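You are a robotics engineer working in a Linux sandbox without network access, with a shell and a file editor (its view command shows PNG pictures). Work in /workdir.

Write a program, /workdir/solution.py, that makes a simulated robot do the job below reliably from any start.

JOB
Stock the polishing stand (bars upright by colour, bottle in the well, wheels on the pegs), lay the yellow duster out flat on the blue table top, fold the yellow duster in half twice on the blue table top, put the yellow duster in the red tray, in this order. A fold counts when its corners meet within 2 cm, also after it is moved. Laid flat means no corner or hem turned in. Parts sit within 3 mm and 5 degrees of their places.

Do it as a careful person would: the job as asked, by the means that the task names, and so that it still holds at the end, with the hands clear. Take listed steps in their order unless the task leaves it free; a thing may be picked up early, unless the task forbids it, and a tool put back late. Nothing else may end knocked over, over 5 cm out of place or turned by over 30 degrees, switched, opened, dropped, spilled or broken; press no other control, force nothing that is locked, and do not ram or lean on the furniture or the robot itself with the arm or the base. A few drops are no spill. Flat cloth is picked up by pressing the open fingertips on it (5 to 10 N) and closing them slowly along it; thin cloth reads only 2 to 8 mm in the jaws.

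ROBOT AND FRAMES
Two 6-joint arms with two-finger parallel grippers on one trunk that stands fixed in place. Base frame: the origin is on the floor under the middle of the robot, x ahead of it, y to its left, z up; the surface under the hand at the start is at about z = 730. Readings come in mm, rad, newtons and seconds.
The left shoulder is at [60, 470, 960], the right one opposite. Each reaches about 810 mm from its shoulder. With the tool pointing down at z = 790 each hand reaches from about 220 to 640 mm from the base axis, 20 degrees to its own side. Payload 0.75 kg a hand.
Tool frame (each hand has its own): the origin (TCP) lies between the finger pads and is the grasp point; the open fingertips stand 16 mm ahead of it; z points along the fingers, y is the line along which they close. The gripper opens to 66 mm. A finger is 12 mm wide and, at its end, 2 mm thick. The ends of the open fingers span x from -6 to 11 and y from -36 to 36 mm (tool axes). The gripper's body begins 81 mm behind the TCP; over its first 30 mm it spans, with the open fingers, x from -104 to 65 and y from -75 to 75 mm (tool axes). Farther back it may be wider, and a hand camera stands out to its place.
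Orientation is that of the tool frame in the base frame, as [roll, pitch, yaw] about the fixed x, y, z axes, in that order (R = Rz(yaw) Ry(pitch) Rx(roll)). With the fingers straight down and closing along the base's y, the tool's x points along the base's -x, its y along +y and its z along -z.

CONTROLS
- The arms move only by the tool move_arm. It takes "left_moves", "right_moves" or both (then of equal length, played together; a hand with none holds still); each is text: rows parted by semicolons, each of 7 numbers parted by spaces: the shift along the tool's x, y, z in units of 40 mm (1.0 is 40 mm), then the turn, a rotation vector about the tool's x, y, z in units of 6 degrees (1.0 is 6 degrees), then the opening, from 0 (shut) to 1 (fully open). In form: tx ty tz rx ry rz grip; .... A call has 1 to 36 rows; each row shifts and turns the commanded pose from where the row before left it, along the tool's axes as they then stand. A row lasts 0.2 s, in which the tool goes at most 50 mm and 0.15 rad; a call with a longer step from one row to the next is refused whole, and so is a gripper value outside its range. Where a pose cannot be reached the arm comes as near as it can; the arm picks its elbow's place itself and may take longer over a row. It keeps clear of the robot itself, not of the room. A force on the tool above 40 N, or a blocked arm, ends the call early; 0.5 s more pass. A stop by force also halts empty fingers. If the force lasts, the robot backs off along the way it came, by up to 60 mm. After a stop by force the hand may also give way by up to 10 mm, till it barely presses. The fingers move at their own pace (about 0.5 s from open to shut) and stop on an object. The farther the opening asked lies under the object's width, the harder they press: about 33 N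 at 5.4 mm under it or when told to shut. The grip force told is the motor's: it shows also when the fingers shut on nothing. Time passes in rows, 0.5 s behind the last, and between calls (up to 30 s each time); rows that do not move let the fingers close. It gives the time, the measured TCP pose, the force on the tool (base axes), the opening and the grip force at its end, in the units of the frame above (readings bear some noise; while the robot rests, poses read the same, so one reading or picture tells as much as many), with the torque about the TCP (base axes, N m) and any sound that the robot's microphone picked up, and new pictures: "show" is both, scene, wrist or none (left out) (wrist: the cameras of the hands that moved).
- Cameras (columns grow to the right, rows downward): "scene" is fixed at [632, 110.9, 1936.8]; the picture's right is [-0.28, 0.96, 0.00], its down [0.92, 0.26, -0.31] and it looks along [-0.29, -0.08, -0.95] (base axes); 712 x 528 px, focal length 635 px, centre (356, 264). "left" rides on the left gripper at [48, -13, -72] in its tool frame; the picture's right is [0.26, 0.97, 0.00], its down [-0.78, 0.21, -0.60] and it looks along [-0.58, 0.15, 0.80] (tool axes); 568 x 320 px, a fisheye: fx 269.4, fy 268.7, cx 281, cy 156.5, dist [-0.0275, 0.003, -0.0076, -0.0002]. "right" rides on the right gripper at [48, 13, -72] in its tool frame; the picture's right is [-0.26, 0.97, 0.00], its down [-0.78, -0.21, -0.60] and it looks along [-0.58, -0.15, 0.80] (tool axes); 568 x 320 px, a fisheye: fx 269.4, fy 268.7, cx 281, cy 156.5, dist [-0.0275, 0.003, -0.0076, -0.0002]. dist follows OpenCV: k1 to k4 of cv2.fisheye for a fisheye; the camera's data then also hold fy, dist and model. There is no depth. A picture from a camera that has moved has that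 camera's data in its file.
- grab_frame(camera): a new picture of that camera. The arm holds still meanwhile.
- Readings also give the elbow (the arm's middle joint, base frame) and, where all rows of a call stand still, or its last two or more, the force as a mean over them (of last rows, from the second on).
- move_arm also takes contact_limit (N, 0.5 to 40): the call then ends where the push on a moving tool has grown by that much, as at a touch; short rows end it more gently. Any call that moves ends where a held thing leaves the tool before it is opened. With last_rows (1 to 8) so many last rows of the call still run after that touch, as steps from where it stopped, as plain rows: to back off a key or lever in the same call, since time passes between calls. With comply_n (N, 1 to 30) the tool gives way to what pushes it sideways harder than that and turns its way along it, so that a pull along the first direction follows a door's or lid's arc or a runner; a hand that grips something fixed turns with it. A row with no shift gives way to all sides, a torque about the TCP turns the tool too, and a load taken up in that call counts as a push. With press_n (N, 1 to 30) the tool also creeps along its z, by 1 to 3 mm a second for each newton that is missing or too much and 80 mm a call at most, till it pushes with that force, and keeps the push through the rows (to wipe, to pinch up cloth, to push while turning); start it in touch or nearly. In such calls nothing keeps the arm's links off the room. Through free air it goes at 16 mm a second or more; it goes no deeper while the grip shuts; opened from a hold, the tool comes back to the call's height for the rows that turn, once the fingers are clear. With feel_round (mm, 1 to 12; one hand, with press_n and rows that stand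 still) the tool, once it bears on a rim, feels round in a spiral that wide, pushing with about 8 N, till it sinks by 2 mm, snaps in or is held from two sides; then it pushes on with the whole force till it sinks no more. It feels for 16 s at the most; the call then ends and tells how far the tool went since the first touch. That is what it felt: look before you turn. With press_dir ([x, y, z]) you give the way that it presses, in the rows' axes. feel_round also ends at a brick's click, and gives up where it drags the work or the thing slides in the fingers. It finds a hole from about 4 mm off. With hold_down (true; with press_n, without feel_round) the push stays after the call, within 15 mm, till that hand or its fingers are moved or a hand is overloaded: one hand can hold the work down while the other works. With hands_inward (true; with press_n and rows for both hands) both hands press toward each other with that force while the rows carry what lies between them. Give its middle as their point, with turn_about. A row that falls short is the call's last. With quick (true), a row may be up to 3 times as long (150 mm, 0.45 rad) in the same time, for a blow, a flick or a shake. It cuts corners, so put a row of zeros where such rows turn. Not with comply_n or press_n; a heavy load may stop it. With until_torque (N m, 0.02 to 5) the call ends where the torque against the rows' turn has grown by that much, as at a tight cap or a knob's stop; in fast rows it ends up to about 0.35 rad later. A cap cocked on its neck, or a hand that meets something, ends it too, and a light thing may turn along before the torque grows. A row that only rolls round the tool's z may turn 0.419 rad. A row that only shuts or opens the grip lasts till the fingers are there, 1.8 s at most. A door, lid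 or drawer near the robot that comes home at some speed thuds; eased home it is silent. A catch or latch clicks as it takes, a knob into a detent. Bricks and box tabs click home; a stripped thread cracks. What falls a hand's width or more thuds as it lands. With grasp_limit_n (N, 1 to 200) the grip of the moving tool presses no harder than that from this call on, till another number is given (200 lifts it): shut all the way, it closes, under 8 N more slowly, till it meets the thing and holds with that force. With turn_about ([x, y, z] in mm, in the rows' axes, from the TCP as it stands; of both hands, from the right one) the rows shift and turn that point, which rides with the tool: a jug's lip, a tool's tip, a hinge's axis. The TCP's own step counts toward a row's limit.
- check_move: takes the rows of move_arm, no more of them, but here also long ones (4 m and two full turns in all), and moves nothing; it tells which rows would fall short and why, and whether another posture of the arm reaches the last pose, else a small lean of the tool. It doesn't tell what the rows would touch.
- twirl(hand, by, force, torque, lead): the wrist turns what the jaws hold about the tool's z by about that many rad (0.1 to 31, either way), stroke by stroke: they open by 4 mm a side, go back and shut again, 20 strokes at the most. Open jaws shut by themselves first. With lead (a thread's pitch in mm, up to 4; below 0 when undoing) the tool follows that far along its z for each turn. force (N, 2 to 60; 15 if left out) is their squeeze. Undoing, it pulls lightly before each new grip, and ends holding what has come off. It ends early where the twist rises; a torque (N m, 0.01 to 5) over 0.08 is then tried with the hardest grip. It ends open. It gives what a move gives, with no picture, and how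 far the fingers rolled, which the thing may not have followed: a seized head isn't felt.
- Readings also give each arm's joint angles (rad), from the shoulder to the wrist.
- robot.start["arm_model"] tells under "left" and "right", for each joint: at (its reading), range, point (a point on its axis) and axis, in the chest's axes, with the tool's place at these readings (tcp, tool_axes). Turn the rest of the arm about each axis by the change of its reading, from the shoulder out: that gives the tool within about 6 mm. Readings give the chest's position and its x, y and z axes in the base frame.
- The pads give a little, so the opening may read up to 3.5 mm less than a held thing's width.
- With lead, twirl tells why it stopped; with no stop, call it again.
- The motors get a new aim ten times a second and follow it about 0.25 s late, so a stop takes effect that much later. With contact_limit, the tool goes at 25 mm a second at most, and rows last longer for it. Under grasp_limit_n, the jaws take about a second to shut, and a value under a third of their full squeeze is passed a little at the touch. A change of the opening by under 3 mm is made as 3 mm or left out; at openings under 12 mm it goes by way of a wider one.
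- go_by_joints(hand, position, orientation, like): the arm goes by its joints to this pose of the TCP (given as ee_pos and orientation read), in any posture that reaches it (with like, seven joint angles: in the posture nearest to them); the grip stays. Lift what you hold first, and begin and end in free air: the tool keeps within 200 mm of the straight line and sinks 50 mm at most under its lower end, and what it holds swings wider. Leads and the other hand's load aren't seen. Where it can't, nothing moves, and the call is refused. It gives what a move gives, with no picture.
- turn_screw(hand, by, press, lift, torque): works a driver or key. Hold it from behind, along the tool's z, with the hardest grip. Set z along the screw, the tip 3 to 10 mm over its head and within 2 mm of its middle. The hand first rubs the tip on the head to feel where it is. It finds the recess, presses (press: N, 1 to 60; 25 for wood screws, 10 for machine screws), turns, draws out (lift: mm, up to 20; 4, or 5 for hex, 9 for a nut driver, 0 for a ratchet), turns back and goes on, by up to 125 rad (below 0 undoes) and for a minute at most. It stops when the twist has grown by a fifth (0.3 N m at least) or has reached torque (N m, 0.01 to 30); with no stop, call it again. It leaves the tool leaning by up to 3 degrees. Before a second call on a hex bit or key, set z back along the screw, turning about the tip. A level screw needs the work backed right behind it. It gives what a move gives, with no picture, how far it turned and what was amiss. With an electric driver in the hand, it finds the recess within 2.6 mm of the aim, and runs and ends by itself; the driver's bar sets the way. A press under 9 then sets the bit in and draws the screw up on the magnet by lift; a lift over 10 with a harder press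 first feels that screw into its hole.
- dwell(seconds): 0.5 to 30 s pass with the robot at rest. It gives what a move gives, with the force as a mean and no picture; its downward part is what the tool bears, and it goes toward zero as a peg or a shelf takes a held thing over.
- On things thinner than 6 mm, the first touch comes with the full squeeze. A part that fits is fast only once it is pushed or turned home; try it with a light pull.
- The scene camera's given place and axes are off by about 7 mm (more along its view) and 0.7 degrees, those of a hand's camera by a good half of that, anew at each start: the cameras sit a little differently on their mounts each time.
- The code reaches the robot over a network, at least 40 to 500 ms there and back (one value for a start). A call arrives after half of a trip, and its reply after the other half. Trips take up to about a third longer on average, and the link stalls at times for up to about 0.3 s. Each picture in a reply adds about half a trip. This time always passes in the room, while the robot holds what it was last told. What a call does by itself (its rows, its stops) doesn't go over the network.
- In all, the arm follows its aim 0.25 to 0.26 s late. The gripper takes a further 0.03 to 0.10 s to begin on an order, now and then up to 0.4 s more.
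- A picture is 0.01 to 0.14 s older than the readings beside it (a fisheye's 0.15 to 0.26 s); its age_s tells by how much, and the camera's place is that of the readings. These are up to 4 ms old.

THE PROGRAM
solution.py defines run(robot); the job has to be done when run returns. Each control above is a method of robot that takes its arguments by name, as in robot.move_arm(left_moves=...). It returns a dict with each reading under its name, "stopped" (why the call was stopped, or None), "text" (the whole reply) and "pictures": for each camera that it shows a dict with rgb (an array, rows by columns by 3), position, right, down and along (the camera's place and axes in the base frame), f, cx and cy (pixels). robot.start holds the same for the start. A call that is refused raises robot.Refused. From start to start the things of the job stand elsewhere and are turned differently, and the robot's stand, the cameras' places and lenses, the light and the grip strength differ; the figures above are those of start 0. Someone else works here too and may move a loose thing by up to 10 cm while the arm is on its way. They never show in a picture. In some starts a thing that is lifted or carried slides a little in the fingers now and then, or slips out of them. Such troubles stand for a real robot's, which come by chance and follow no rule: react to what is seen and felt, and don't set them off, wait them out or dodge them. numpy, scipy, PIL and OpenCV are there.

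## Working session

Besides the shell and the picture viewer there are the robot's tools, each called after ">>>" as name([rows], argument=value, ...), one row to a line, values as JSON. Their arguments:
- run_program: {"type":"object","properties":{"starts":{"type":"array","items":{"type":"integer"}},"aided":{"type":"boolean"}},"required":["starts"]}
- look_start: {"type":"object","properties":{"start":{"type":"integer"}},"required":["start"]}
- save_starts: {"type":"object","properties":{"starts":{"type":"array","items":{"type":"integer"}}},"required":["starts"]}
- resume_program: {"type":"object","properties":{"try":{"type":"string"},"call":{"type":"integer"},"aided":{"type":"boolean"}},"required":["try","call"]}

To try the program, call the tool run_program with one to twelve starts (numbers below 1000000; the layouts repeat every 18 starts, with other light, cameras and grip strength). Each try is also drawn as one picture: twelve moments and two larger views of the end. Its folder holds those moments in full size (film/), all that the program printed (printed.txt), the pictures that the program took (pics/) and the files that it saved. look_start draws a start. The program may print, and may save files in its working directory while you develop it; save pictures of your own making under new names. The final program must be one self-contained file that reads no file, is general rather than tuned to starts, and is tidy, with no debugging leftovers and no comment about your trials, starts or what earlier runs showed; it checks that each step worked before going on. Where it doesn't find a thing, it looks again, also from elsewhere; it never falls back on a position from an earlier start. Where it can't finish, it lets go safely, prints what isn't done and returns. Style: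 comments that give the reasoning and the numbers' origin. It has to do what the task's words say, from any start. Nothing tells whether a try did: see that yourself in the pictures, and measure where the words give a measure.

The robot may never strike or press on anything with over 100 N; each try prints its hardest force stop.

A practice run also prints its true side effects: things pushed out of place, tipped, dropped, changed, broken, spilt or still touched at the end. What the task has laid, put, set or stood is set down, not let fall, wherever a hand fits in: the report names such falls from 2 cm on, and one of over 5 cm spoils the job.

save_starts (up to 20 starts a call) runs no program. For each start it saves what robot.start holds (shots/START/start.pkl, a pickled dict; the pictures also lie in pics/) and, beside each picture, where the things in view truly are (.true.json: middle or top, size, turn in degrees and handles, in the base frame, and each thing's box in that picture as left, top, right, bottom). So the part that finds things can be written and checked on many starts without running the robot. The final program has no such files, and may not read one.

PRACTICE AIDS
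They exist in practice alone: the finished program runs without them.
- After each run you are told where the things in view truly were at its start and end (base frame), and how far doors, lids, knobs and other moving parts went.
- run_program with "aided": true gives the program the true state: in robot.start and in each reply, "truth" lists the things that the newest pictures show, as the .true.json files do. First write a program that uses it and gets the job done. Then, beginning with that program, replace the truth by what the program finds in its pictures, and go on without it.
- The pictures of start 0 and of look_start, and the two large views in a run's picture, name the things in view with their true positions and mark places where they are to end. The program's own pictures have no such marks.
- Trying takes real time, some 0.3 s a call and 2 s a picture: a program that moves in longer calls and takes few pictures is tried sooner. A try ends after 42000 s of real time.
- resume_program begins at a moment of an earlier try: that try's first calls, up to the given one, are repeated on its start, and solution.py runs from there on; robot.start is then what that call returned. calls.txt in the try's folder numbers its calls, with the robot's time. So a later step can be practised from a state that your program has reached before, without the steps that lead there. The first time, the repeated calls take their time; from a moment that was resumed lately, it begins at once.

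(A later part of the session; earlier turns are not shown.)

```bash
cd /workdir && ls runs/174_start254 | head -20; cat dev/t161.py | head -20; grep -c . runs/174_start254/*.txt; grep -n "def note" -A12 dev/debug.py
```

```text
calls.txt
ck028.pkl
ck185.pkl
ck186.pkl
ck197.pkl
ck205.pkl
ck222.pkl
ck239.pkl
ck256.pkl
ck269.pkl
ck286.pkl
ck299.pkl
ck316.pkl
ck325.pkl
ck342.pkl
ck370.pkl
ck387.pkl
ck398.pkl
ck435.pkl
ck453.pkl
import glob,re,sys
for d in sorted(glob.glob('/workdir/runs/%s_*'%sys.argv[1])):
    o=[]
    for l in open(d+'/out.txt'):
        m=re.match(r'\[(\d+) (\d+)s (\d+)w\] (.*)',l)
        if not m: continue
        n,t,w,x=m.groups()
        if x.startswith('DOING'): o.append(('!' if x[-2]=='!' else '')+x[-1])
        elif x.startswith('UNFOLDING'): o.append(x[-1].lower())
        elif x.startswith('NOT FLAT'): o.append('~')
        elif x.startswith('= _ordered'): o.append('\n     F1@%s %s %s'%(n,re.search(r'GAP (.*?\]) ',x).group(1).replace(' ',''),x[-5:].strip()[0]))
        elif x.startswith('= fold_second') or x.startswith('= into_tray'): o.append(' %s@%s %s'%('F2' if 'second' in x else 'TR',n,re.sub(r'\s+',' ',x[x.index('GAP')+4:]).replace('short ','s').replace('fill ','').replace('True','T').replace('False','F')))
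        elif x.startswith('LAYERS fold_second') or x.startswith('LAYERS into_tray'): o.append(' {%s}'%x.split(' ',2)[2].split(' top')[0])
        elif x.startswith('GAP SEEN'): o.append(' <%d>'%float(x.split()[-1]))
        elif x.startswith('ONE LAYER'): o.append(' ONE')
    print(d[-3:],''.join(o))
runs/174_start254/calls.txt:496
runs/174_start254/out.txt:321
runs/174_start254/printed.txt:0
5:def note(*words):
6-    print('[%d %.0fs %.0fw]' % (_STATE['n'], _STATE['t'], time.time() - _STATE['w0']), *[('%.2f' % w if isinstance(w, float) else w) for w in words], file=_OUT, flush=True)
7-class Spy:
8-    def __init__(s, robot): s.r = robot; s.start = robot.start; s.Refused = robot.Refused; s.truth = robot.start.get('truth')
9-    def __getattr__(s, name):
10-        def call(**k):
11-            r = getattr(s.r, name)(**k); _STATE['n'] += 1; _STATE['t'] = r.get('time', _STATE['t'])
12-            if r.get('truth'): s.truth = r['truth']
13-            s.last = r
14-            if r.get('stopped'): note('STOP', r['stopped'][:70])
15-            ex = [l for l in r['text'].split('\n') if not l.startswith(('time', 'left_', 'right_', 'chest', 'left joints', 'right joints', 'taken', 'stopped', 'stops so far'))]
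16-            if ex: note('TEXT', ' / '.join(ex)[:200])
17-            return r
```

```bash
cd /workdir && for s in 254 255 256 257 258 259 260 261 262 263 264 265; do echo == $s; grep -E "POINT|flap|Traceback|Error|DOING .*[IS]$" runs/174_start$s/out.txt | sed -E 's/ [0-9]+s [0-9]+w\]/]/; s/POINT //; s/DOING .*(.)$/\1/; s/, /,/g; s/tilt /t/; s/ pitch /p/; s/left/l/; s/right/r/; s/  +/ /g' | cut -c1-90 | awk '/stiff seen \[[0-9]+,-?[0-9]+,-?[0-5]\] true \[[0-9]+,-?[0-9]+,[0-4]\]/{next} {print}'; done
```

```text
== 254
[28] CHECK
[185] CHECK
[186] CHECK
[197] CHECK
[205] CHECK
[222] CHECK
[239] CHECK
[256] CHECK
[256] I
[263] POINTED 18.55
[267] POINTED 47.69
[267] l soft seen None true [543,13,1] t29p29
[269] CHECK
[286] CHECK
[286] I
[293] POINTED 18.76
[297] POINTED 46.95
[297] l soft seen None true [547,10,1] t29p29
[299] CHECK
[316] CHECK
[316] I
[323] POINTED 25.67
[323] l soft seen None true [308,-2,19] t0p40
[325] CHECK
[342] CHECK
[342] I
[349] POINTED 17.98
[351] l soft seen [272,-17,15] true [272,-17,17] t8p40
[354] flap 1.80 [ 1.8 -2.3 2.7] [ 6.9 -13.6 1.4]
[355] flap back 1.50
[359] POINTED 16.50
[361] l soft seen [272,-16,14] true [273,-17,15] t8p40
[365] flap 1.50 [ 1.6 -2.2 1.8] [ 5.7 -11. 1.1]
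[366] flap back 1.50
[370] CHECK
[387] CHECK
[387] I
[394] POINTED 14.70
[396] l soft seen [258,-22,5] true [259,-24,6] t8p40
[398] CHECK
[398] S
[400] POINTED 14.40
[402] l soft seen [260,-23,6] true [259,-24,6] t8p40
[404] POINTED 13.09
[406] l stiff seen [548,-18,8] true [551,-20,6] t29p29
[408] POINTED 21.52
[412] POINTED 19.73
[414] l soft seen [541,269,3] true [540,270,4] t8p40
[435] CHECK
[453] CHECK
[472] CHECK
[486] CHECK
[491] CHECK
[496] CHECK
== 255
[28] CHECK
[289] CHECK
[290] CHECK
[301] CHECK
[318] CHECK
[339] CHECK
[339] I
[346] POINTED 32.41
[346] l stiff seen None true [478,260,34] t0p40
[353] POINTED 27.80
[353] l soft seen None true [515,124,3] t0p40
[355] CHECK
[366] CHECK
[383] CHECK
[400] CHECK
[417] CHECK
[417] S
[419] POINTED 34.28
[419] l soft seen None true [515,124,3] t0p40
[421] POINTED 20.52
[423] l soft seen [571,87,3] true [515,124,3] t10p24
[425] POINTED 13.19
[427] l stiff seen [268,369,7] true [478,260,34] t18p40
[429] POINTED 16.14
[431] l soft seen [560,374,2] true [602,371,1] t0p40
[451] CHECK
[459] CHECK
[461] CHECK
[478] CHECK
[478] S
[480] POINTED 22.95
[482] l soft seen [262,82,0] true [515,124,3] t18p40
[484] POINTED 17.99
[486] l soft seen [547,87,3] true [515,124,3] t13p37
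[488] POINTED 16.01
[490] l stiff seen [246,364,6] true [478,260,34] t18p40
[492] POINTED 15.92
[494] l soft seen [531,376,3] true [602,371,1] t0p40
[514] CHECK
[532] CHECK
[551] CHECK
[565] CHECK
[570] CHECK
[575] CHECK
== 256
[28] CHECK
[185] CHECK
[186] CHECK
[197] CHECK
[208] CHECK
[219] CHECK
[236] CHECK
[253] CHECK
[253] I
[260] POINTED 44.04
[260] l soft seen None true [544,260,1] t0p40
[267] POINTED 21.06
[271] CHECK
[271] S
[273] POINTED 13.52
[275] l soft seen [275,-20,12] true [271,-19,8] t0p40
[280] flap 1.60 [ 1. -0.7 0.8] [ 4.5 -10.7 -0.7]
[281] flap back 1.60
[285] POINTED 34.77
[285] l soft seen None true [275,-17,1] t0p40
[288] POINTED 17.69
[293] POINTED 22.39
[297] POINTED 42.15
[297] l soft seen None true [542,257,1] t0p40
[318] CHECK
[320] POINTED 47.49
[340] CHECK
[340] I
[347] POINTED 43.81
[347] l soft seen None true [547,251,1] t0p40
[354] POINTED 20.61
[358] CHECK
[358] S
[360] POINTED 16.27
[365] POINTED 32.46
[365] l soft seen None true [275,-17,3] t8p40
[367] POINTED 22.15
[371] POINTED 42.64
[371] l soft seen None true [547,251,1] t0p40
[392] CHECK
[394] POINTED 44.24
[414] CHECK
[414] I
[421] POINTED 29.16
[421] l soft seen None true [268,247,15] t18p40
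[423] CHECK
[440] CHECK
[440] I
[447] POINTED 31.93
[447] l stiff seen None true [539,268,1] t0p40
[454] POINTED 18.72
[456] l soft seen [282,278,13] true [284,277,15] t18p40
[460] flap 1.40 [ 0.7 -0.3 0.3] [-4.7 2.3 2.7]
[461] flap back 1.40
[465] POINTED 20.40
[467] l soft seen [284,277,16] true [285,275,18] t18p40
[469] flap 1.10 [-1.7 -0.1 -0.7] [-4.7 2.7 3.3]
[470] flap back 1.10
[474] CHECK
[491] CHECK
[491] I
[498] POINTED 10.10
[500] l stiff seen [288,275,9] true [290,274,11] t18p40
[504] flap 0.00 [ 0.9 -1.8 -0.3] [-4.6 2.9 1.7]
[505] flap back 0.00
[509] POINTED 12.67
[511] l stiff seen [284,274,8] true [285,274,9] t18p40
[515] flap 1.60 [0.6 1.1 1. ] [-4.3 2.1 2.2]
[516] flap back 1.60
[525] POINTED 19.08
[527] l soft seen [274,-6,12] true [273,-7,11] t8p40
[531] flap 0.80 [ 1.3 -1.6 1.6] [ 6.6 -12.8 -4.4]
[532] flap back 0.80
[536] POINTED 23.44
[538] l soft seen [276,-5,11] true [275,-6,9] t8p40
[542] flap 0.00 [ 1.5 -0.8 2.1] [ 6.4 -12.5 -5.4]
[543] flap back 0.00
[552] POINTED 17.59
[554] l soft seen [562,252,15] true [562,250,16] t0p40
[558] flap 1.60 [ 4.8 -0.1 3.1] [10.7 -4.9 -3.4]
[559] flap back 1.40
[563] POINTED 20.78
[565] l soft seen [559,251,21] true [559,248,20] t0p40
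[568] flap 1.60 [ 0.8 1.1 -0.6] [12.1 -5.4 -0.1]
[569] flap back 1.40
[573] CHECK
[590] CHECK
[598] CHECK
[598] I
[605] POINTED 41.65
[605] l soft seen None true [321,246,1] t8p40
[607] CHECK
[624] CHECK
[624] I
[631] POINTED 23.23
[633] l soft seen [275,271,3] true [274,268,1] t18p40
[635] CHECK
[635] S
[637] POINTED 22.90
[639] r soft seen [557,-9,11] true [555,-20,2] t45p70
[642] flap 0.00 [ 1.4 -1.3 -1.5] [-7. -9.5 3.9]
[643] flap back 0.00
[647] POINTED 24.53
[649] r soft seen [558,-5,12] true [561,-14,1] t45p70
[653] flap 0.00 [-0.2 1.5 -0.3] [ -6.6 -11.3 4.5]
[654] flap back 0.00
[659] POINTED 20.21
[661] l stiff seen [286,-32,9] true [282,-31,5] t8p40
[663] flap 0.00 [ 2.8 -3. 5.3] [ 4.5 -9.2 -2.6]
[664] flap back 0.00
[668] POINTED 20.33
[670] l stiff seen [273,-37,7] true [271,-37,4] t8p40
[672] POINTED 23.42
[674] l soft seen [270,260,5] true [268,256,1] t8p27
[676] POINTED 16.39
[698] CHECK
[700] POINTED 26.50
[720] CHECK
[720] I
[727] POINTED 22.35
[729] l soft seen [275,278,0] true [275,276,1] t18p40
[731] CHECK
[731] S
[733] POINTED 26.96
[733] r soft seen None true [554,-13,1] t40p59
[736] POINTED 21.09
[738] l stiff seen [276,-18,7] true [271,-16,2] t0p40
[740] POINTED 22.23
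[742] l soft seen [275,278,3] true [275,276,1] t18p40
[744] POINTED 17.83
[746] l stiff seen [562,276,7] true [562,276,1] t0p40
[766] CHECK
[784] CHECK
[803] CHECK
[808] Traceback (most recent call last):
== 257
[28] CHECK
[256] CHECK
[257] CHECK
[268] CHECK
[285] CHECK
[302] CHECK
[320] CHECK
[320] I
[327] POINTED 22.94
[331] CHECK
[349] CHECK
[349] I
[356] POINTED 16.61
[358] l soft seen [256,182,11] true [258,181,13] t18p27
[363] flap 2.00 [-0.8 1.3 -1.6] [-3.4 4.8 1.6]
[364] flap back 2.00
[368] POINTED 23.00
[370] l soft seen [260,181,10] true [262,179,12] t18p27
[374] flap 1.60 [-0.1 1.1 -1.1] [-4. 3.2 3.2]
[375] flap back 1.60
[379] CHECK
[379] S
[381] POINTED 13.10
[383] l stiff seen [247,-103,6] true [243,-106,4] t10p24
[386] POINTED 12.20
[388] r soft seen [536,-99,12] true [532,-106,12] t8p40
[391] flap 1.30 [2.5 0.2 3.6] [ 7.1 6.6 -5.1]
[392] flap back 1.10
[396] POINTED 18.94
[398] r soft seen [533,-92,7] true [531,-97,6] t8p40
[401] POINTED 18.55
[403] l soft seen [253,185,5] true [255,184,7] t18p27
[405] POINTED 21.39
[428] CHECK
[446] CHECK
[465] CHECK
[521] CHECK
[521] S
[523] POINTED 15.27
[525] r soft seen [533,-102,10] true [528,-110,9] t8p40
[528] flap 1.10 [ 1.9 -0.1 -0. ] [ 6.7 5.1 -2.3]
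[529] flap back 1.10
[533] POINTED 18.38
[535] r soft seen [530,-96,8] true [527,-103,8] t8p40
[538] flap 1.40 [1.8 0.7 2.4] [8.6 7.1 0.2]
[539] flap back 1.30
[544] POINTED 17.78
[548] POINTED 23.12
[552] POINTED 24.35
[554] l soft seen [261,198,6] true [264,196,7] t8p27
[575] CHECK
[593] CHECK
[612] CHECK
[639] CHECK
[650] CHECK
[661] CHECK
[678] CHECK
[678] I
[685] POINTED 31.23
[685] l soft seen None true [560,162,1] t26p40
[687] CHECK
[687] S
[689] POINTED 25.33
[689] r stiff seen None true [551,-114,1] t13p50
[691] POINTED 18.90
[693] r soft seen [272,-93,21] true [270,-98,22] t8p27
[697] flap 1.60 [0.2 0.2 0.5] [-4.8 -5.9 2. ]
[698] flap back 1.30
[702] POINTED 15.77
[704] r soft seen [268,-95,11] true [264,-99,13] t8p27
[707] flap 1.30 [ 0.1 -0.5 0.5] [-4.4 -4.6 2.9]
[708] flap back 1.30
[713] POINTED 31.92
[713] l soft seen None true [560,162,1] t26p40
[715] POINTED 17.84
[738] CHECK
[740] POINTED 10.68
[742] POINTED 30.51
[743] Traceback (most recent call last):
== 258
[28] CHECK
[181] CHECK
[182] CHECK
[193] CHECK
[210] CHECK
[227] CHECK
[227] I
[234] POINTED 69.03
[234] l soft seen None true [311,270,1] t8p40
[236] CHECK
[253] CHECK
[253] S
[255] POINTED 38.66
[255] l soft seen None true [542,-40,2] t34p29
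[257] POINTED 25.05
[257] l stiff seen None true [259,-23,1] t8p40
[259] POINTED 20.66
[263] POINTED 17.83
[265] l soft seen [277,261,2] true [268,263,1] t18p40
[286] CHECK
[304] CHECK
[321] CHECK
[335] CHECK
[338] CHECK
[343] CHECK
== 259
[24] CHECK
[205] CHECK
[206] CHECK
[217] CHECK
[228] CHECK
[239] CHECK
[247] CHECK
[264] CHECK
[276] CHECK
[293] CHECK
[310] CHECK
[327] CHECK
[344] CHECK
[361] CHECK
[378] CHECK
[378] I
[385] POINTED 28.07
[385] l soft seen None true [271,-60,1] t10p50
[387] CHECK
[396] CHECK
[413] CHECK
[413] S
[415] POINTED 15.75
[417] l soft seen [262,-61,1] true [261,-62,1] t10p50
[420] POINTED 17.51
[425] POINTED 15.54
[427] l stiff seen [258,217,14] true [250,219,9] t18p27
[430] flap 2.00 [-0.4 -0.8 0.1] [-4.3 3.3 3.3]
[431] flap back 2.00
[435] POINTED 18.15
[437] l stiff seen [248,219,15] true [241,222,5] t18p27
[440] flap 2.00 [-0.2 0.3 0.2] [-4. 3.7 2. ]
[441] flap back 2.00
[445] POINTED 17.72
[447] l soft seen [501,255,3] true [500,257,2] t33p59
[485] CHECK
[488] POINTED 18.32
[508] CHECK
[523] CHECK
[534] CHECK
[548] CHECK
[563] CHECK
[571] CHECK
[588] CHECK
[588] Traceback (most recent call last):
== 260
[28] CHECK
[207] CHECK
[208] CHECK
[219] CHECK
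[236] CHECK
[253] CHECK
[270] CHECK
[270] S
[272] POINTED 18.70
[276] POINTED 17.44
[278] l soft seen [556,47,11] true [554,38,8] t19p34
[281] flap 0.00 [ 1.7 -3.4 4.3] [ 12.9 -11.9 -4.9]
[282] flap back 0.00
[286] POINTED 17.32
[288] l soft seen [553,42,12] true [556,37,9] t19p34
[291] flap 0.00 [ 2.2 -2.4 3.5] [ 12.6 -11.1 -0.7]
[292] flap back 0.00
[296] POINTED 22.57
[298] l soft seen [271,325,2] true [271,323,1] t18p40
[300] POINTED 18.02
[305] CHECK
[323] CHECK
[342] CHECK
[374] CHECK
[382] CHECK
[399] CHECK
[410] CHECK
[421] CHECK
[432] CHECK
[449] CHECK
[449] I
[456] POINTED 19.15
[458] l soft seen [449,5,14] true [450,2,12] t8p40
[460] flap 1.50 [ 1.2 -3.1 3.7] [ 10.1 -14.8 -4.7]
[461] flap back 1.10
[465] POINTED 22.87
[467] l soft seen [441,3,12] true [442,1,11] t8p40
[469] flap 1.10 [ 2.9 -2.1 5.4] [ 9.1 -14.7 -3.9]
[470] flap back 1.10
[474] CHECK
[491] CHECK
[491] I
[498] POINTED 28.96
[498] l soft seen None true [296,1,1] t0p40
[500] CHECK
[500] S
[502] POINTED 30.49
[502] l soft seen None true [296,1,1] t0p40
[504] POINTED 14.45
[506] l stiff seen [571,14,10] true [573,5,6] t33p34
[509] flap 0.00 [ 1.6 -2.3 4. ] [14.4 -9.5 -5.7]
[510] flap back 0.00
[514] POINTED 12.15
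[516] l stiff seen [572,11,10] true [572,3,7] t33p34
[518] flap 0.00 [ 0.9 -2.6 2.6] [ 14.1 -11.7 -5.2]
[519] flap back 0.00
[523] POINTED 15.27
[525] l stiff seen [284,289,8] true [283,287,1] t18p40
[527] flap 0.80 [-3.1 0.8 -1.7] [-4.6 2.2 2. ]
[528] flap back 0.80
[532] POINTED 25.02
[532] l stiff seen None true [278,284,1] t18p40
[534] POINTED 35.24
[534] l soft seen None true [565,284,1] t0p40
[555] CHECK
[557] POINTED 22.90
[578] CHECK
[597] CHECK
[690] CHECK
[690] Traceback (most recent call last):
== 261
[26] CHECK
[186] CHECK
[187] CHECK
[198] CHECK
[215] CHECK
[233] CHECK
[233] I
[240] POINTED 18.21
[242] r soft seen [536,-124,8] true [537,-125,9] t13p50
[244] CHECK
[244] S
[246] POINTED 18.28
[248] r soft seen [534,-125,9] true [537,-125,9] t13p50
[251] flap 2.00 [2.1 1. 0.9] [-2.6 -2.5 2. ]
[252] flap back 1.60
[256] POINTED 36.66
[256] r soft seen None true [534,-121,1] t13p50
[258] POINTED 21.04
[263] POINTED 18.03
[267] POINTED 15.08
[269] l soft seen [274,175,12] true [280,181,1] t0p27
[272] flap 2.00 [0.1 1.7 0.2] [-3.4 4.8 2.2]
[273] flap back 2.00
[277] POINTED 18.44
[279] l soft seen [277,174,14] true [279,178,3] t0p27
[283] flap 2.00 [-1.4 -0.1 0.9] [-3.3 5.2 2.6]
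[284] flap back 2.00
[307] CHECK
[324] CHECK
[324] I
[331] POINTED 23.00
[335] POINTED 84.92
[335] r soft seen None true [548,-105,2] t21p59
[337] CHECK
[337] S
[339] POINTED 85.00
[339] r soft seen None true [548,-105,2] t21p59
[341] POINTED 22.97
[346] POINTED 18.17
[350] POINTED 26.29
[350] l soft seen None true [269,177,1] t18p40
[371] CHECK
[373] POINTED 33.03
[393] CHECK
[393] I
[400] POINTED 25.57
[400] r soft seen None true [274,-106,10] t18p40
[402] CHECK
[419] CHECK
[419] S
[421] POINTED 17.49
[423] r soft seen [279,-115,15] true [275,-110,13] t18p40
[426] flap 1.60 [-0. 0.3 0.6] [-5.4 -5.2 2.9]
[427] flap back 1.60
[433] CHECK
[450] CHECK
[467] CHECK
[484] CHECK
[484] S
[486] POINTED 14.90
[488] r stiff seen [550,-128,8] true [552,-129,9] t21p59
[493] flap 0.00 [0.7 0.6 1.3] [-3.1 -4.5 2.4]
[494] flap back 0.00
[498] POINTED 13.71
[500] r stiff seen [550,-127,8] true [553,-128,8] t21p59
[503] flap 0.00 [-0.5 -0.3 0.4] [-5.3 -5.4 2.7]
[504] flap back 0.00
[508] POINTED 22.77
[510] r soft seen [272,-121,7] true [276,-108,8] t8p27
[513] POINTED 18.27
[517] POINTED 17.33
[519] l soft seen [546,167,7] true [551,167,7] t18p40
[540] CHECK
[542] POINTED 24.43
[563] CHECK
[582] CHECK
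[642] CHECK
[642] Traceback (most recent call last):
== 262
[28] CHECK
[195] CHECK
[196] CHECK
[207] CHECK
[218] CHECK
[227] CHECK
[238] CHECK
[255] CHECK
[263] CHECK
[280] CHECK
[298] CHECK
[309] CHECK
[320] CHECK
[328] CHECK
[345] CHECK
[362] CHECK
[362] I
[370] POINTED 13.96
[372] l stiff seen [283,-90,12] true [290,-88,1] t13p50
[375] flap 0.00 [ 1.5 -3.1 5.7] [ 6.5 -13.9 0.1]
[376] flap back 0.00
[380] POINTED 16.14
[382] l stiff seen [283,-91,9] true [293,-88,1] t13p50
[385] flap 0.00 [-0.4 -2.5 5.3] [ 6.9 -14.1 -4.9]
[386] flap back 0.00
[391] POINTED 57.75
[391] r soft seen None true [530,-66,1] t19p34
[393] CHECK
[410] CHECK
[410] I
[417] POINTED 15.47
[419] l soft seen [259,221,5] true [258,223,2] t18p40
[427] POINTED 65.48
[427] r soft seen None true [486,-51,1] t34p70
[429] CHECK
[446] CHECK
[446] I
[453] POINTED 29.85
[453] l stiff seen None true [296,190,1] t8p40
[460] POINTED 18.36
[462] l soft seen [324,-83,21] true [323,-84,20] t18p40
[467] flap 1.40 [ 0.6 -3.2 3.5] [ 4.7 -15.2 0. ]
[468] flap back 1.40
[472] POINTED 17.67
[474] l soft seen [323,-97,19] true [322,-97,18] t18p40
[477] flap 0.00 [ 2.5 -3.4 4.7] [ 6.3 -16.2 0.2]
[478] flap back 0.00
[482] CHECK
[499] CHECK
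[499] I
[507] POINTED 23.09
[509] l soft seen [277,-64,4] true [273,-60,1] t10p50
[511] CHECK
[511] S
[513] POINTED 18.50
[515] r stiff seen [551,-72,10] true [554,-71,9] t26p59
[519] flap 0.00 [ 1. -0.6 -1.4] [ -8.7 -10.6 2.5]
[520] flap back 0.00
[524] POINTED 18.08
[526] r stiff seen [553,-68,12] true [555,-68,11] t26p59
[529] flap 0.00 [-0. -1.6 -0.7] [ -7.7 -10. 2.9]
[530] flap back 0.00
[535] POINTED 24.94
[537] l soft seen [279,-71,3] true [275,-67,1] t10p50
[539] POINTED 15.80
[541] l soft seen [559,218,12] true [559,221,11] t26p40
[543] flap 8.40 [4.2 0.7 0.4] [ 8.9 -2.5 -0.3]
[544] flap back 8.40
[548] POINTED 27.41
[548] l soft seen None true [559,217,10] t26p40
[550] POINTED 14.99
[552] l stiff seen [273,224,7] true [272,226,5] t18p40
[573] CHECK
[591] CHECK
[606] CHECK
[606] Traceback (most recent call last):
== 263
[28] CHECK
[183] CHECK
[184] CHECK
[195] CHECK
[206] CHECK
[215] CHECK
[223] CHECK
[234] CHECK
[251] CHECK
[251] I
[258] POINTED 43.17
[258] l soft seen None true [303,238,18] t0p14
[260] CHECK
[277] CHECK
[277] I
[284] POINTED 20.54
[286] l soft seen [263,-35,10] true [260,-31,11] t10p50
[289] flap 0.00 [ 3. -2.7 4.6] [ 3.1 -7.3 -5. ]
[290] flap back 0.00
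[294] POINTED 17.82
[296] l soft seen [263,-37,10] true [259,-34,10] t10p50
[301] flap 0.00 [ 1.4 -1.2 1.9] [ 2.1 -6.2 -2.5]
[302] flap back 0.00
[311] POINTED 12.24
[313] l soft seen [545,235,21] true [542,238,20] t18p40
[316] flap 2.30 [ 2.6 -1.2 2.5] [ 9.3 -4. -5. ]
[317] flap back 2.30
[321] POINTED 37.21
[321] l soft seen None true [543,239,1] t18p40
[323] CHECK
[323] S
[325] POINTED 16.73
[329] POINTED 20.80
[331] l soft seen [265,-33,10] true [260,-30,10] t10p50
[333] flap 1.10 [-0.9 -2.4 0.8] [ 4.8 -10.8 0.7]
[334] flap back 0.00
[338] POINTED 16.35
[340] l soft seen [261,-33,7] true [257,-30,7] t10p50
[342] POINTED 38.13
[342] l soft seen None true [543,239,1] t26p40
[344] POINTED 23.04
[367] CHECK
[384] CHECK
[384] I
[391] POINTED 21.35
[393] l soft seen [265,274,8] true [261,277,9] t18p40
[396] flap 0.00 [ 0.1 -0.3 -0.4] [-3.9 3.1 1.5]
[397] flap back 0.00
[401] POINTED 34.07
[401] l soft seen None true [264,273,10] t18p40
[403] CHECK
[420] CHECK
[420] I
[427] POINTED 18.43
[429] l soft seen [272,251,9] true [269,254,10] t26p40
[432] flap 1.50 [-1. 1.1 -1.4] [-4.5 2.4 3.3]
[433] flap back 1.50
[437] POINTED 39.13
[437] l soft seen None true [271,250,9] t26p40
[439] CHECK
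[456] CHECK
[456] I
[463] POINTED 21.26
[465] l soft seen [281,-21,8] true [278,-18,7] t8p40
[469] flap 0.00 [ 2. -4.1 3.8] [ 6.7 -13.8 -4.4]
[470] flap back 0.00
[474] POINTED 32.59
[474] l soft seen None true [277,-19,10] t8p40
[476] CHECK
[493] CHECK
[510] CHECK
[527] CHECK
[544] CHECK
[561] CHECK
[578] CHECK
[578] I
[585] POINTED 18.33
[587] l soft seen [268,-29,9] true [264,-24,10] t10p50
[590] flap 1.10 [ 1.2 -2.7 2.9] [-1.3 1.1 1.6]
[591] flap back 1.10
[595] POINTED 23.21
[597] l soft seen [266,-26,8] true [263,-22,9] t10p50
[599] CHECK
[616] CHECK
[633] CHECK
[633] S
[635] POINTED 28.89
[635] l soft seen None true [546,-20,8] t31p29
[637] POINTED 11.99
[639] l stiff seen [263,-22,14] true [258,-19,14] t8p40
[642] flap 0.00 [ 1.3 -1.5 1.8] [ 6.2 -13.6 -5.1]
[643] flap back 0.00
[647] POINTED 15.54
[649] l stiff seen [261,-22,7] true [259,-20,7] t8p40
[651] POINTED 23.10
[655] POINTED 20.37
[657] l soft seen [274,263,15] true [267,261,14] t18p40
[660] flap 2.30 [-0.3 0.8 -1.5] [-4.9 3. 1.9]
[661] flap back 2.30
[665] POINTED 19.63
[667] l soft seen [268,262,13] true [264,264,12] t18p40
[671] flap 2.30 [ 1.7 -1.2 0.4] [-3.7 2.2 1.7]
[672] flap back 2.30
[694] CHECK
[696] POINTED 19.07
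[715] CHECK
[734] CHECK
[748] CHECK
[748] Traceback (most recent call last):
== 264
[24] CHECK
[181] CHECK
[182] CHECK
[193] CHECK
[204] CHECK
[221] CHECK
[238] CHECK
[238] I
[245] POINTED 23.15
[249] CHECK
[249] S
[251] POINTED 17.33
[253] r soft seen [274,-102,5] true [277,-107,5] t18p40
[256] POINTED 17.94
[258] l soft seen [553,174,6] true [571,171,1] t39p29
[260] POINTED 22.84
[283] CHECK
[301] CHECK
[320] CHECK
[334] CHECK
[349] CHECK
[357] CHECK
[368] CHECK
[385] CHECK
[396] CHECK
[404] CHECK
[415] CHECK
[426] CHECK
[443] CHECK
[443] I
[450] POINTED 10.08
[452] r soft seen [275,-120,13] true [279,-122,13] t18p40
[456] flap 1.70 [-0.2 0.8 1. ] [-3.8 -4.1 2.4]
[457] flap back 1.40
[463] CHECK
[463] I
[470] POINTED 38.52
[470] r soft seen None true [378,-25,2] t0p27
[472] CHECK
[489] CHECK
[489] I
[496] POINTED 16.04
[498] l stiff seen [277,175,17] true [286,173,19] t0p27
[503] flap 1.70 [-1.5 1.2 -0.6] [-4.4 4.9 1.9]
[504] flap back 1.70
[508] POINTED 18.87
[510] l stiff seen [274,182,5] true [283,181,6] t0p27
[512] CHECK
[512] S
[514] POINTED 11.26
[516] r stiff seen [560,-106,8] true [567,-110,9] t34p44
[518] POINTED 15.63
[520] r soft seen [270,-105,5] true [275,-107,4] t18p40
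[523] POINTED 17.70
[525] l soft seen [542,177,4] true [560,172,1] t39p44
[527] POINTED 18.90
[529] l stiff seen [274,182,5] true [283,181,6] t0p27
[550] CHECK
[568] CHECK
[587] CHECK
[602] CHECK
[617] CHECK
[625] CHECK
[625] Traceback (most recent call last):
== 265
[28] CHECK
[185] CHECK
[186] CHECK
[197] CHECK
[206] CHECK
[216] CHECK
[227] CHECK
[235] CHECK
[252] CHECK
[263] CHECK
[280] CHECK
[297] CHECK
[314] CHECK
[314] S
[316] POINTED 18.94
[320] POINTED 18.70
[322] l soft seen [556,-9,14] true [560,-7,14] t29p29
[325] flap 0.00 [ 0.6 -2. 1.1] [ 13.1 -12.6 0.2]
[326] flap back 0.00
[330] POINTED 23.11
[332] l soft seen [554,-7,13] true [557,-7,12] t29p29
[337] flap 0.00 [-0.4 -2.5 3.1] [ 8.9 -8.5 -4.2]
[338] flap back 0.00
[342] POINTED 17.78
[344] l soft seen [275,272,5] true [275,270,1] t26p40
[346] POINTED 18.37
[368] CHECK
[386] CHECK
[405] CHECK
[432] CHECK
[440] CHECK
[448] CHECK
[459] CHECK
[476] CHECK
[484] CHECK
[501] CHECK
[519] CHECK
[519] I
[526] POINTED 27.40
[526] l soft seen None true [282,4,1] t8p40
[533] POINTED 76.80
[533] l soft seen None true [519,210,1] t18p40
[535] CHECK
[552] CHECK
[569] CHECK
[569] I
[576] POINTED 16.51
[581] POINTED 94.05
[581] r soft seen None true [527,8,1] t39p70
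[583] CHECK
[600] CHECK
[600] I
[607] POINTED 17.62
[609] l soft seen [276,11,20] true [279,11,20] t8p40
[612] flap 1.60 [-0.1 -2.3 2.6] [ 5.8 -12.1 -4.2]
[613] flap back 1.60
[617] POINTED 36.40
[617] l soft seen None true [278,10,7] t8p40
[619] CHECK
[619] Traceback (most recent call last):
```

```bash
cd /workdir && cat > dev/t169.py <<'E'
import glob,re,sys
for r in sys.argv[1:]:
  for d in sorted(glob.glob('/workdir/runs/%s_*'%r)):
    try: L=open(d+'/out.txt').read().split('\n')
    except: continue
    prev=None; sc=[]
    for l in L:
        m=re.match(r'\[(\d+) (\d+)s (\d+)w\] (.*)',l)
        if not m: continue
        n,t,w,x=m.groups()
        if x.startswith('LAYERS fold_second'): prev=x.split(' ',2)[2]; sc=[]
        elif x.startswith('scoop'): sc.append(x.split()[1])
        elif x.startswith('LAYERS into_tray'): print(r,d[-3:],n,'|',prev,'|',x.split(' ',2)[2],'|',len(sc))
E
python3 dev/t169.py 168 169 170 171 172 173 174; grep -n "LAYERS" -B12 -A3 dev/folds.py dev/debug.py dev/exp.py | grep -A16 "def report" | cut -c1-220
```

```text
169 205 688 | -11,-9,3 1,-15,0 1,-15,7 top 21 | -10,-7,4 3,-7,0 3,-5,6 top 23 | 1
170 216 487 | 4,5,0 6,7,15 2,19,10 top 23 | 3,7,-1 0,14,11 2,17,8 top 24 | 1
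170 228 336 | 6,2,7 13,-2,10 5,7,20 top 21 | 4,0,5 10,-3,7 5,16,19 top 26 | 1
172 231 651 | 6,-1,4 0,-7,9 1,-2,10 top 19 | 4,-2,4 1,-6,5 2,-1,7 top 20 | 1
172 232 733 | 22,-16,0 16,-23,4 13,-22,8 top 19 | 2,-6,0 -1,-9,6 1,0,7 top 20 | 1
172 239 824 | 2,-8,1 -26,9,-1 -3,7,3 top 30 | 1,-6,4 -19,22,-2 -8,28,-1 top 34 | 1
173 242 337 | 3,-1,10 -2,-3,13 -6,3,13 top 32 | 3,-1,10 -1,-2,13 -6,4,13 top 32 | 3
173 242 361 | 3,-1,10 -2,-3,13 -6,3,13 top 32 | 3,-1,10 -1,-3,13 -5,3,13 top 32 | 6
173 242 385 | 3,-1,10 -2,-3,13 -6,3,13 top 32 | 3,-1,10 -1,-3,13 -6,4,14 top 32 | 9
173 242 409 | 3,-1,10 -2,-3,13 -6,3,13 top 32 | 3,-1,11 -1,-2,13 -5,4,14 top 32 | 12
173 243 310 | 8,0,2 11,-7,3 5,3,19 top 20 | 3,-4,1 7,-8,3 3,10,17 top 26 | 1
173 243 538 | 4,-1,2 5,-11,8 5,-10,9 top 18 | 3,0,2 6,-2,7 8,3,8 top 19 | 1
173 244 379 | 2,2,1 5,-11,11 -3,-5,17 top 19 | 0,-1,2 2,-7,12 -6,2,17 top 23 | 1
173 245 433 | 1,-1,2 -2,-3,18 0,0,20 top 21 | 0,-2,2 0,-2,18 5,7,19 top 24 | 1
173 247 420 | 20,-17,0 22,-12,0 25,-6,4 top 15 | 5,-3,1 10,2,1 20,21,3 top 25 | 1
173 249 357 | 6,-1,1 14,2,1 12,8,6 top 19 | 3,-3,1 15,3,1 18,18,7 top 24 | 1
174 254 486 | 37,-29,2 33,-26,4 33,-25,8 top 19 | 5,-2,2 5,1,4 4,6,11 top 18 | 1
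174 255 565 | 0,0,0 87,247,-2 -37,136,31 top 45 | 0,0,0 87,247,-2 -37,136,31 top 45 | 1
174 258 335 | 4,1,1 8,-3,5 6,3,7 top 16 | 2,-2,2 6,-3,4 3,4,7 top 18 | 1
174 259 548 | 5,-7,3 10,4,2 6,4,5 top 21 | 4,-4,3 13,16,-3 11,17,1 top 26 | 1
174 263 748 | 5,6,8 -17,2,4 -4,14,24 top 25 | 3,2,0 1,-1,9 -2,25,24 top 29 | 1
174 264 334 | 9,-5,0 9,-2,13 5,5,12 top 32 | 8,-4,1 7,1,16 14,29,10 top 35 | 1
174 264 602 | 4,-2,7 3,4,24 -1,5,27 top 28 | 2,-3,7 2,-3,15 3,14,21 top 26 | 1
dev/debug.py-70-def report(w, tag, cloth, ok=None):
dev/debug.py-71-    t = true(w, 'yellow duster'); m, ahead, size = cloth.frame()
dev/debug.py-72-    words = [np.round(size), 'short %d' % cloth.shortfalls().max(), 'fill %.3f' % (cloth.area / size.prod()), round(angle_of(ahead) / DEG), ok]
dev/debug.py-73-    if t:
dev/debug.py-74-        t = t[0]; c = np.array(t['own_corners']) - (0, 0, 730)
dev/debug.py-75-        local = np.c_[(c[:, :2] - m) @ np.array([ahead, left_of(ahead)]).T, c[:, 2]]
dev/debug.py-76-        gaps = [(round(norm(c[i] - c[j])), round(norm((c[i] - c[j])[:2]))) for i in range(4) for j in range(i) if norm(c[i] - c[j]) < 120]
dev/debug.py-77-        words = [np.round(local).astype(int).tolist(), 'top', round(t['top_z'] - 730), 'GAP', gaps if len(gaps) < 3 else np.max(gaps, 0)] + words
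dev/debug.py:78:    note('=', tag, *words); note('LAYERS', tag, layers(w)); checkpoint(w)
dev/debug.py-79-    if PEEK and tag in ('fold_second', 'into_tray') and size.max() < 190:
dev/debug.py-80-        survey(w, cloth, tag); w.park()
dev/debug.py-81-PEEK = False
```

```bash
cd /workdir && ls runs/174_start264/pics | tr '\n' ' ' | cut -c1-100; echo; grep -E "^\[(32[0-9]|33[0-9]) " runs/174_start264/out.txt | cut -c1-200; diff /tmp/src_173/80_fold.py src/80_fold.py | head -30; for r in 173 174; do grep -hE "\] (grip|laid) " runs/${r}_*/out.txt | sed -E 's/\[[0-9]+ [0-9]+s [0-9]+w\]//' | tr '\n' ';' | cut -c1-1100; echo; done
```

```text
000_left.json 000_left.png 000_right.json 000_right.png 000_scene.json 000_scene.png 002_scene.json 

[320 737s 874w] = fold_second [[78, -77, 1], [78, -74, 14], [74, -67, 13], [69, -72, 1]] top 32 GAP [16 11] [148. 148.] short 7 fill 0.997 -1 True
[320 737s 874w] LAYERS fold_second 9,-5,0 9,-2,13 5,5,12 top 32
[320 737s 874w] CHECKPOINT 
[322 744s 878w] PACKET [322] [449.1, -43.0] [0.697, -0.717] [5.0] [0.3490658503988659]
[322 744s 878w] GAP SEEN 11.90
[325 754s 883w] scoop 3.00 0.40 15.08 15.46
[334 782s 925w] = into_tray [[79, -79, 6], [78, -74, 21], [85, -45, 15], [71, -75, 5]] top 35 GAP [35 34] [149. 152.] short 15 fill 0.997 -1 True
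[334 782s 925w] LAYERS into_tray 8,-4,1 7,1,16 14,29,10 top 35
[334 782s 925w] CHECKPOINT 
[336 786s 928w] PACKET [336] [410.4, 234.6] [0.7, -0.714] [9.0] [0.3490658503988659]
[336 786s 928w] GAP SEEN 28.51
66c66
<         right, left = right + 6 * ahead, left + 3 * ahead
---
>         right, left = right + 4.5 * ahead, left + 3 * ahead
129c129
<         if arm.width < 2.1:             # two layers read more
---
>         if arm.width < 1.95:            # two layers read more
136,137c136,137
<         # The arc is 2 mm slack, lest it drag the lower half, and ends 1 mm far, since the end creeps back as it is let go.
<         radius, goal = HALF - depth - 2, at(hinge - (HALF - depth + 1) * left, 20)
---
>         # The arc is 2 mm slack, lest it drag the lower half. It ends 5 mm far: on the way to the tray the top layer slips back by 10.
>         radius, goal = HALF - depth - 2, at(hinge - (HALF - depth + 5) * left, 20)
171c171
<         arm, (middle, ahead, _) = self.left, cloth.frame()
---
>         arm = self.left
172a173
>             middle, ahead, _ = cloth.frame()
176c177,178
<             self.let_go(arm)
---
>             self.release()
>             cloth = self.duster(cloth.height)       # a finger that doesn't get under it pushes it along
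 grip 2.30 depth 18.00 last 26; laid 2.30 [-0.8  3.4 -4. ]; grip 2.40 depth 18.01 last -8; laid 2.40 [ 0.4  3.5 -0.5]; grip 2.30 depth 17.01 last -8; laid 2.30 [ 0.1  2.7 -4.4]; grip 2.70 depth 18.03 last 4; laid 2.70 [ 0.1  3.5 -3.4]; grip 2.40 depth 20.73 last 18; laid 2.40 [-1.8  1.2 -3.6]; grip 2.30 depth 18.75 last 16; laid 2.30 [-0.8  2.8 -4.3]; grip 2.60 depth 21.43 last 26; laid 2.30 [-0.   5.4 -3.7]; grip 3.10 depth 20.26 last 26; laid 2.90 [ 0.3  4.6 -3.1]; grip 2.60 depth 21.08 last 24; laid 2.60 [-1.   2.4 -2.5]; grip 2.40 depth 18.14 last -8; laid 2.40 [-0.2  3.2 -4.3]; grip 2.40 depth 19.21 last -8; laid 2.40 [-1.3  4.3 -4. ]; grip 2.40 depth 24.57 last -6; laid 2.40 [-0.1  4.  -3.4]; grip 2.60 depth 25.57 last 38; laid 2.30 [-1.2  6.2 -4.1]; grip 3.90 depth 23.10 last 38; laid 3.90 [-2.2  3.8 -2.7]; grip 2.30 depth 18.73 last 0; laid 2.30 [-1.   1.7 -2.3]; grip 2.30 depth 18.86 last 0; laid 2.30 [-1.3  2.5 -2.9]; grip 4.00 depth 25.65 last -4; laid 3.60 [ 0.9  0.7 -1. ]; grip 2.40 depth 19.53 last -8; laid 2.20 [-0.6  3.  -3. ]; grip 2.40 depth 18.74 last -8; laid 2.40

 grip 2.20 depth 15.40 last 16; laid 2.20 [-2.7  4.1 -4.7]; grip 2.60 depth 16.95 last 36; laid 2.30 [ 0.6  6.2 -2.6]; grip 2.20 depth 16.51 last 10; laid 2.40 [-2.2  4.7 -3.4]; grip 2.20 depth 17.62 last -8; laid 2.20 [-0.4  3.7 -5.3]; grip 2.00 depth 18.21 last -8; laid 2.00 [ 0.8  4.6 -3. ]; grip 2.20 depth 16.13 last 16; laid 2.00 [ 0.7  4.1 -3.5]; grip 2.20 depth 19.15 last 4; laid 2.30 [-0.2  3.8 -3.9]; grip 9.90 depth 22.77 last 26; laid 9.10 [ 1.1  4.9 -3.8]; grip 2.30 depth 20.58 last 26; laid 2.30 [-1.2  5.1 -2.9]; grip 2.30 depth 18.83 last -10; laid 2.30 [-1.   3.9 -3.6]; grip 2.70 depth 21.76 last 18; laid 2.70 [-0.3  3.2 -5.1]; grip 2.40 depth 17.76 last -10; laid 2.40 [ 1.   5.8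 -5.7]; grip 2.40 depth 17.27 last -10; laid 2.40 [ 1.8  2.  -5.3]; grip 2.00 depth 26.63 last 20; laid 1.60 [-2.   4.7 -3. ];
```

```bash
cd /workdir && ls runs/174_start264/pics | grep -E "^3[1-4].*png" | tr '\n' ' '; ls runs/174_start259/pics | grep -E "^5[3-5].*png" | tr '\n' ' ';  ls runs/174_start263/pics | grep -E "^7[3-5].*png" | tr '\n' ' '; ls runs/174_start260/pics | grep -E "^3[2-4].*png" | tr '\n' ' '; ls runs/174_start264 | grep -v ^ck | head -8 | tr '\n' ' '; sed -n 1,30p mont.py
```

```text
323_scene.png 342_scene.png 344_left.png 347_right.png 532_scene.png 535_left.png 556_scene.png 558_left.png 739_scene.png 741_left.png 326_left.png 328_left.png 336_left.png 338_left.png 340_left.png 343_left.png 345_scene.png 346_scene.png calls.txt film film.png out.txt pics printed.txt solution.py v002.pkl import sys,cv2,numpy as np
def mont(ims,cols=2,scale=1.,out='v/a.png',labels=None):
    ims=[cv2.imread(i) if isinstance(i,str) else np.ascontiguousarray(i[:,:,::-1]) for i in ims]
    h=max(i.shape[0] for i in ims);w=max(i.shape[1] for i in ims)
    rows=-(-len(ims)//cols);H,W=int(h*scale),int(w*scale)
    m=np.zeros((rows*H,cols*W,3),np.uint8)
    for k,i in enumerate(ims):
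        i=cv2.resize(i,None,fx=scale,fy=scale,interpolation=cv2.INTER_CUBIC if scale>1 else cv2.INTER_AREA)[:H,:W].copy()
        if labels: cv2.putText(i,str(labels[k]),(3,14),0,.5,(255,0,255),1)
        m[k//cols*H:k//cols*H+i.shape[0],k%cols*W:k%cols*W+i.shape[1]]=i
    cv2.imwrite(out,m)
if __name__=='__main__':
    f=sys.argv[3:]
    mont(f,int(sys.argv[1]),float(sys.argv[2]),labels=[x.split('/')[-1][:-4] for x in f])
```

```bash
cd /workdir && cat > dev/t170.py <<'E'
from off import *
import os
ims=[];lb=[]
for s,ns in ((264,(320,322,334,336)),(259,(534,536,548,550)),(260,(323,342,344,0))):
    d='/workdir/runs/174_start%d/'%s
    fs=sorted(glob.glob(d+'v*.pkl'))
    for n in ns:
        c=[f for f in fs if abs(int(os.path.basename(f)[1:4])-n)<=0] or [f for f in fs if abs(int(os.path.basename(f)[1:4])-n)<=1]
        if not c: ims.append(np.zeros((320,400,3),np.uint8)); lb.append(''); continue
        v=load(c[0]); im=img(v)
        if v.name=='scene':
            cl=cloth_in(v,5); u=v.pixels(at(cl.middle,5)[None])[0].astype(int) if hasattr(v,'pixels') else v.project(at(cl.middle,5)[None])[0].astype(int)
            k=1 if n!=323 else 1.6
            im=cv2.resize(im[max(0,int(u[1]-64*k)):int(u[1]+64*k),max(0,int(u[0]-80*k)):int(u[0]+80*k)],(400,320),interpolation=cv2.INTER_CUBIC)
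        else: im=cv2.resize(im[:200,156:406],(400,320),interpolation=cv2.INTER_CUBIC)
        ims.append(im); lb.append('%d %d'%(s,n))
show(ims,4,1,lb)
E
cd dev && python3 t170.py
```

```text
(no output)
```

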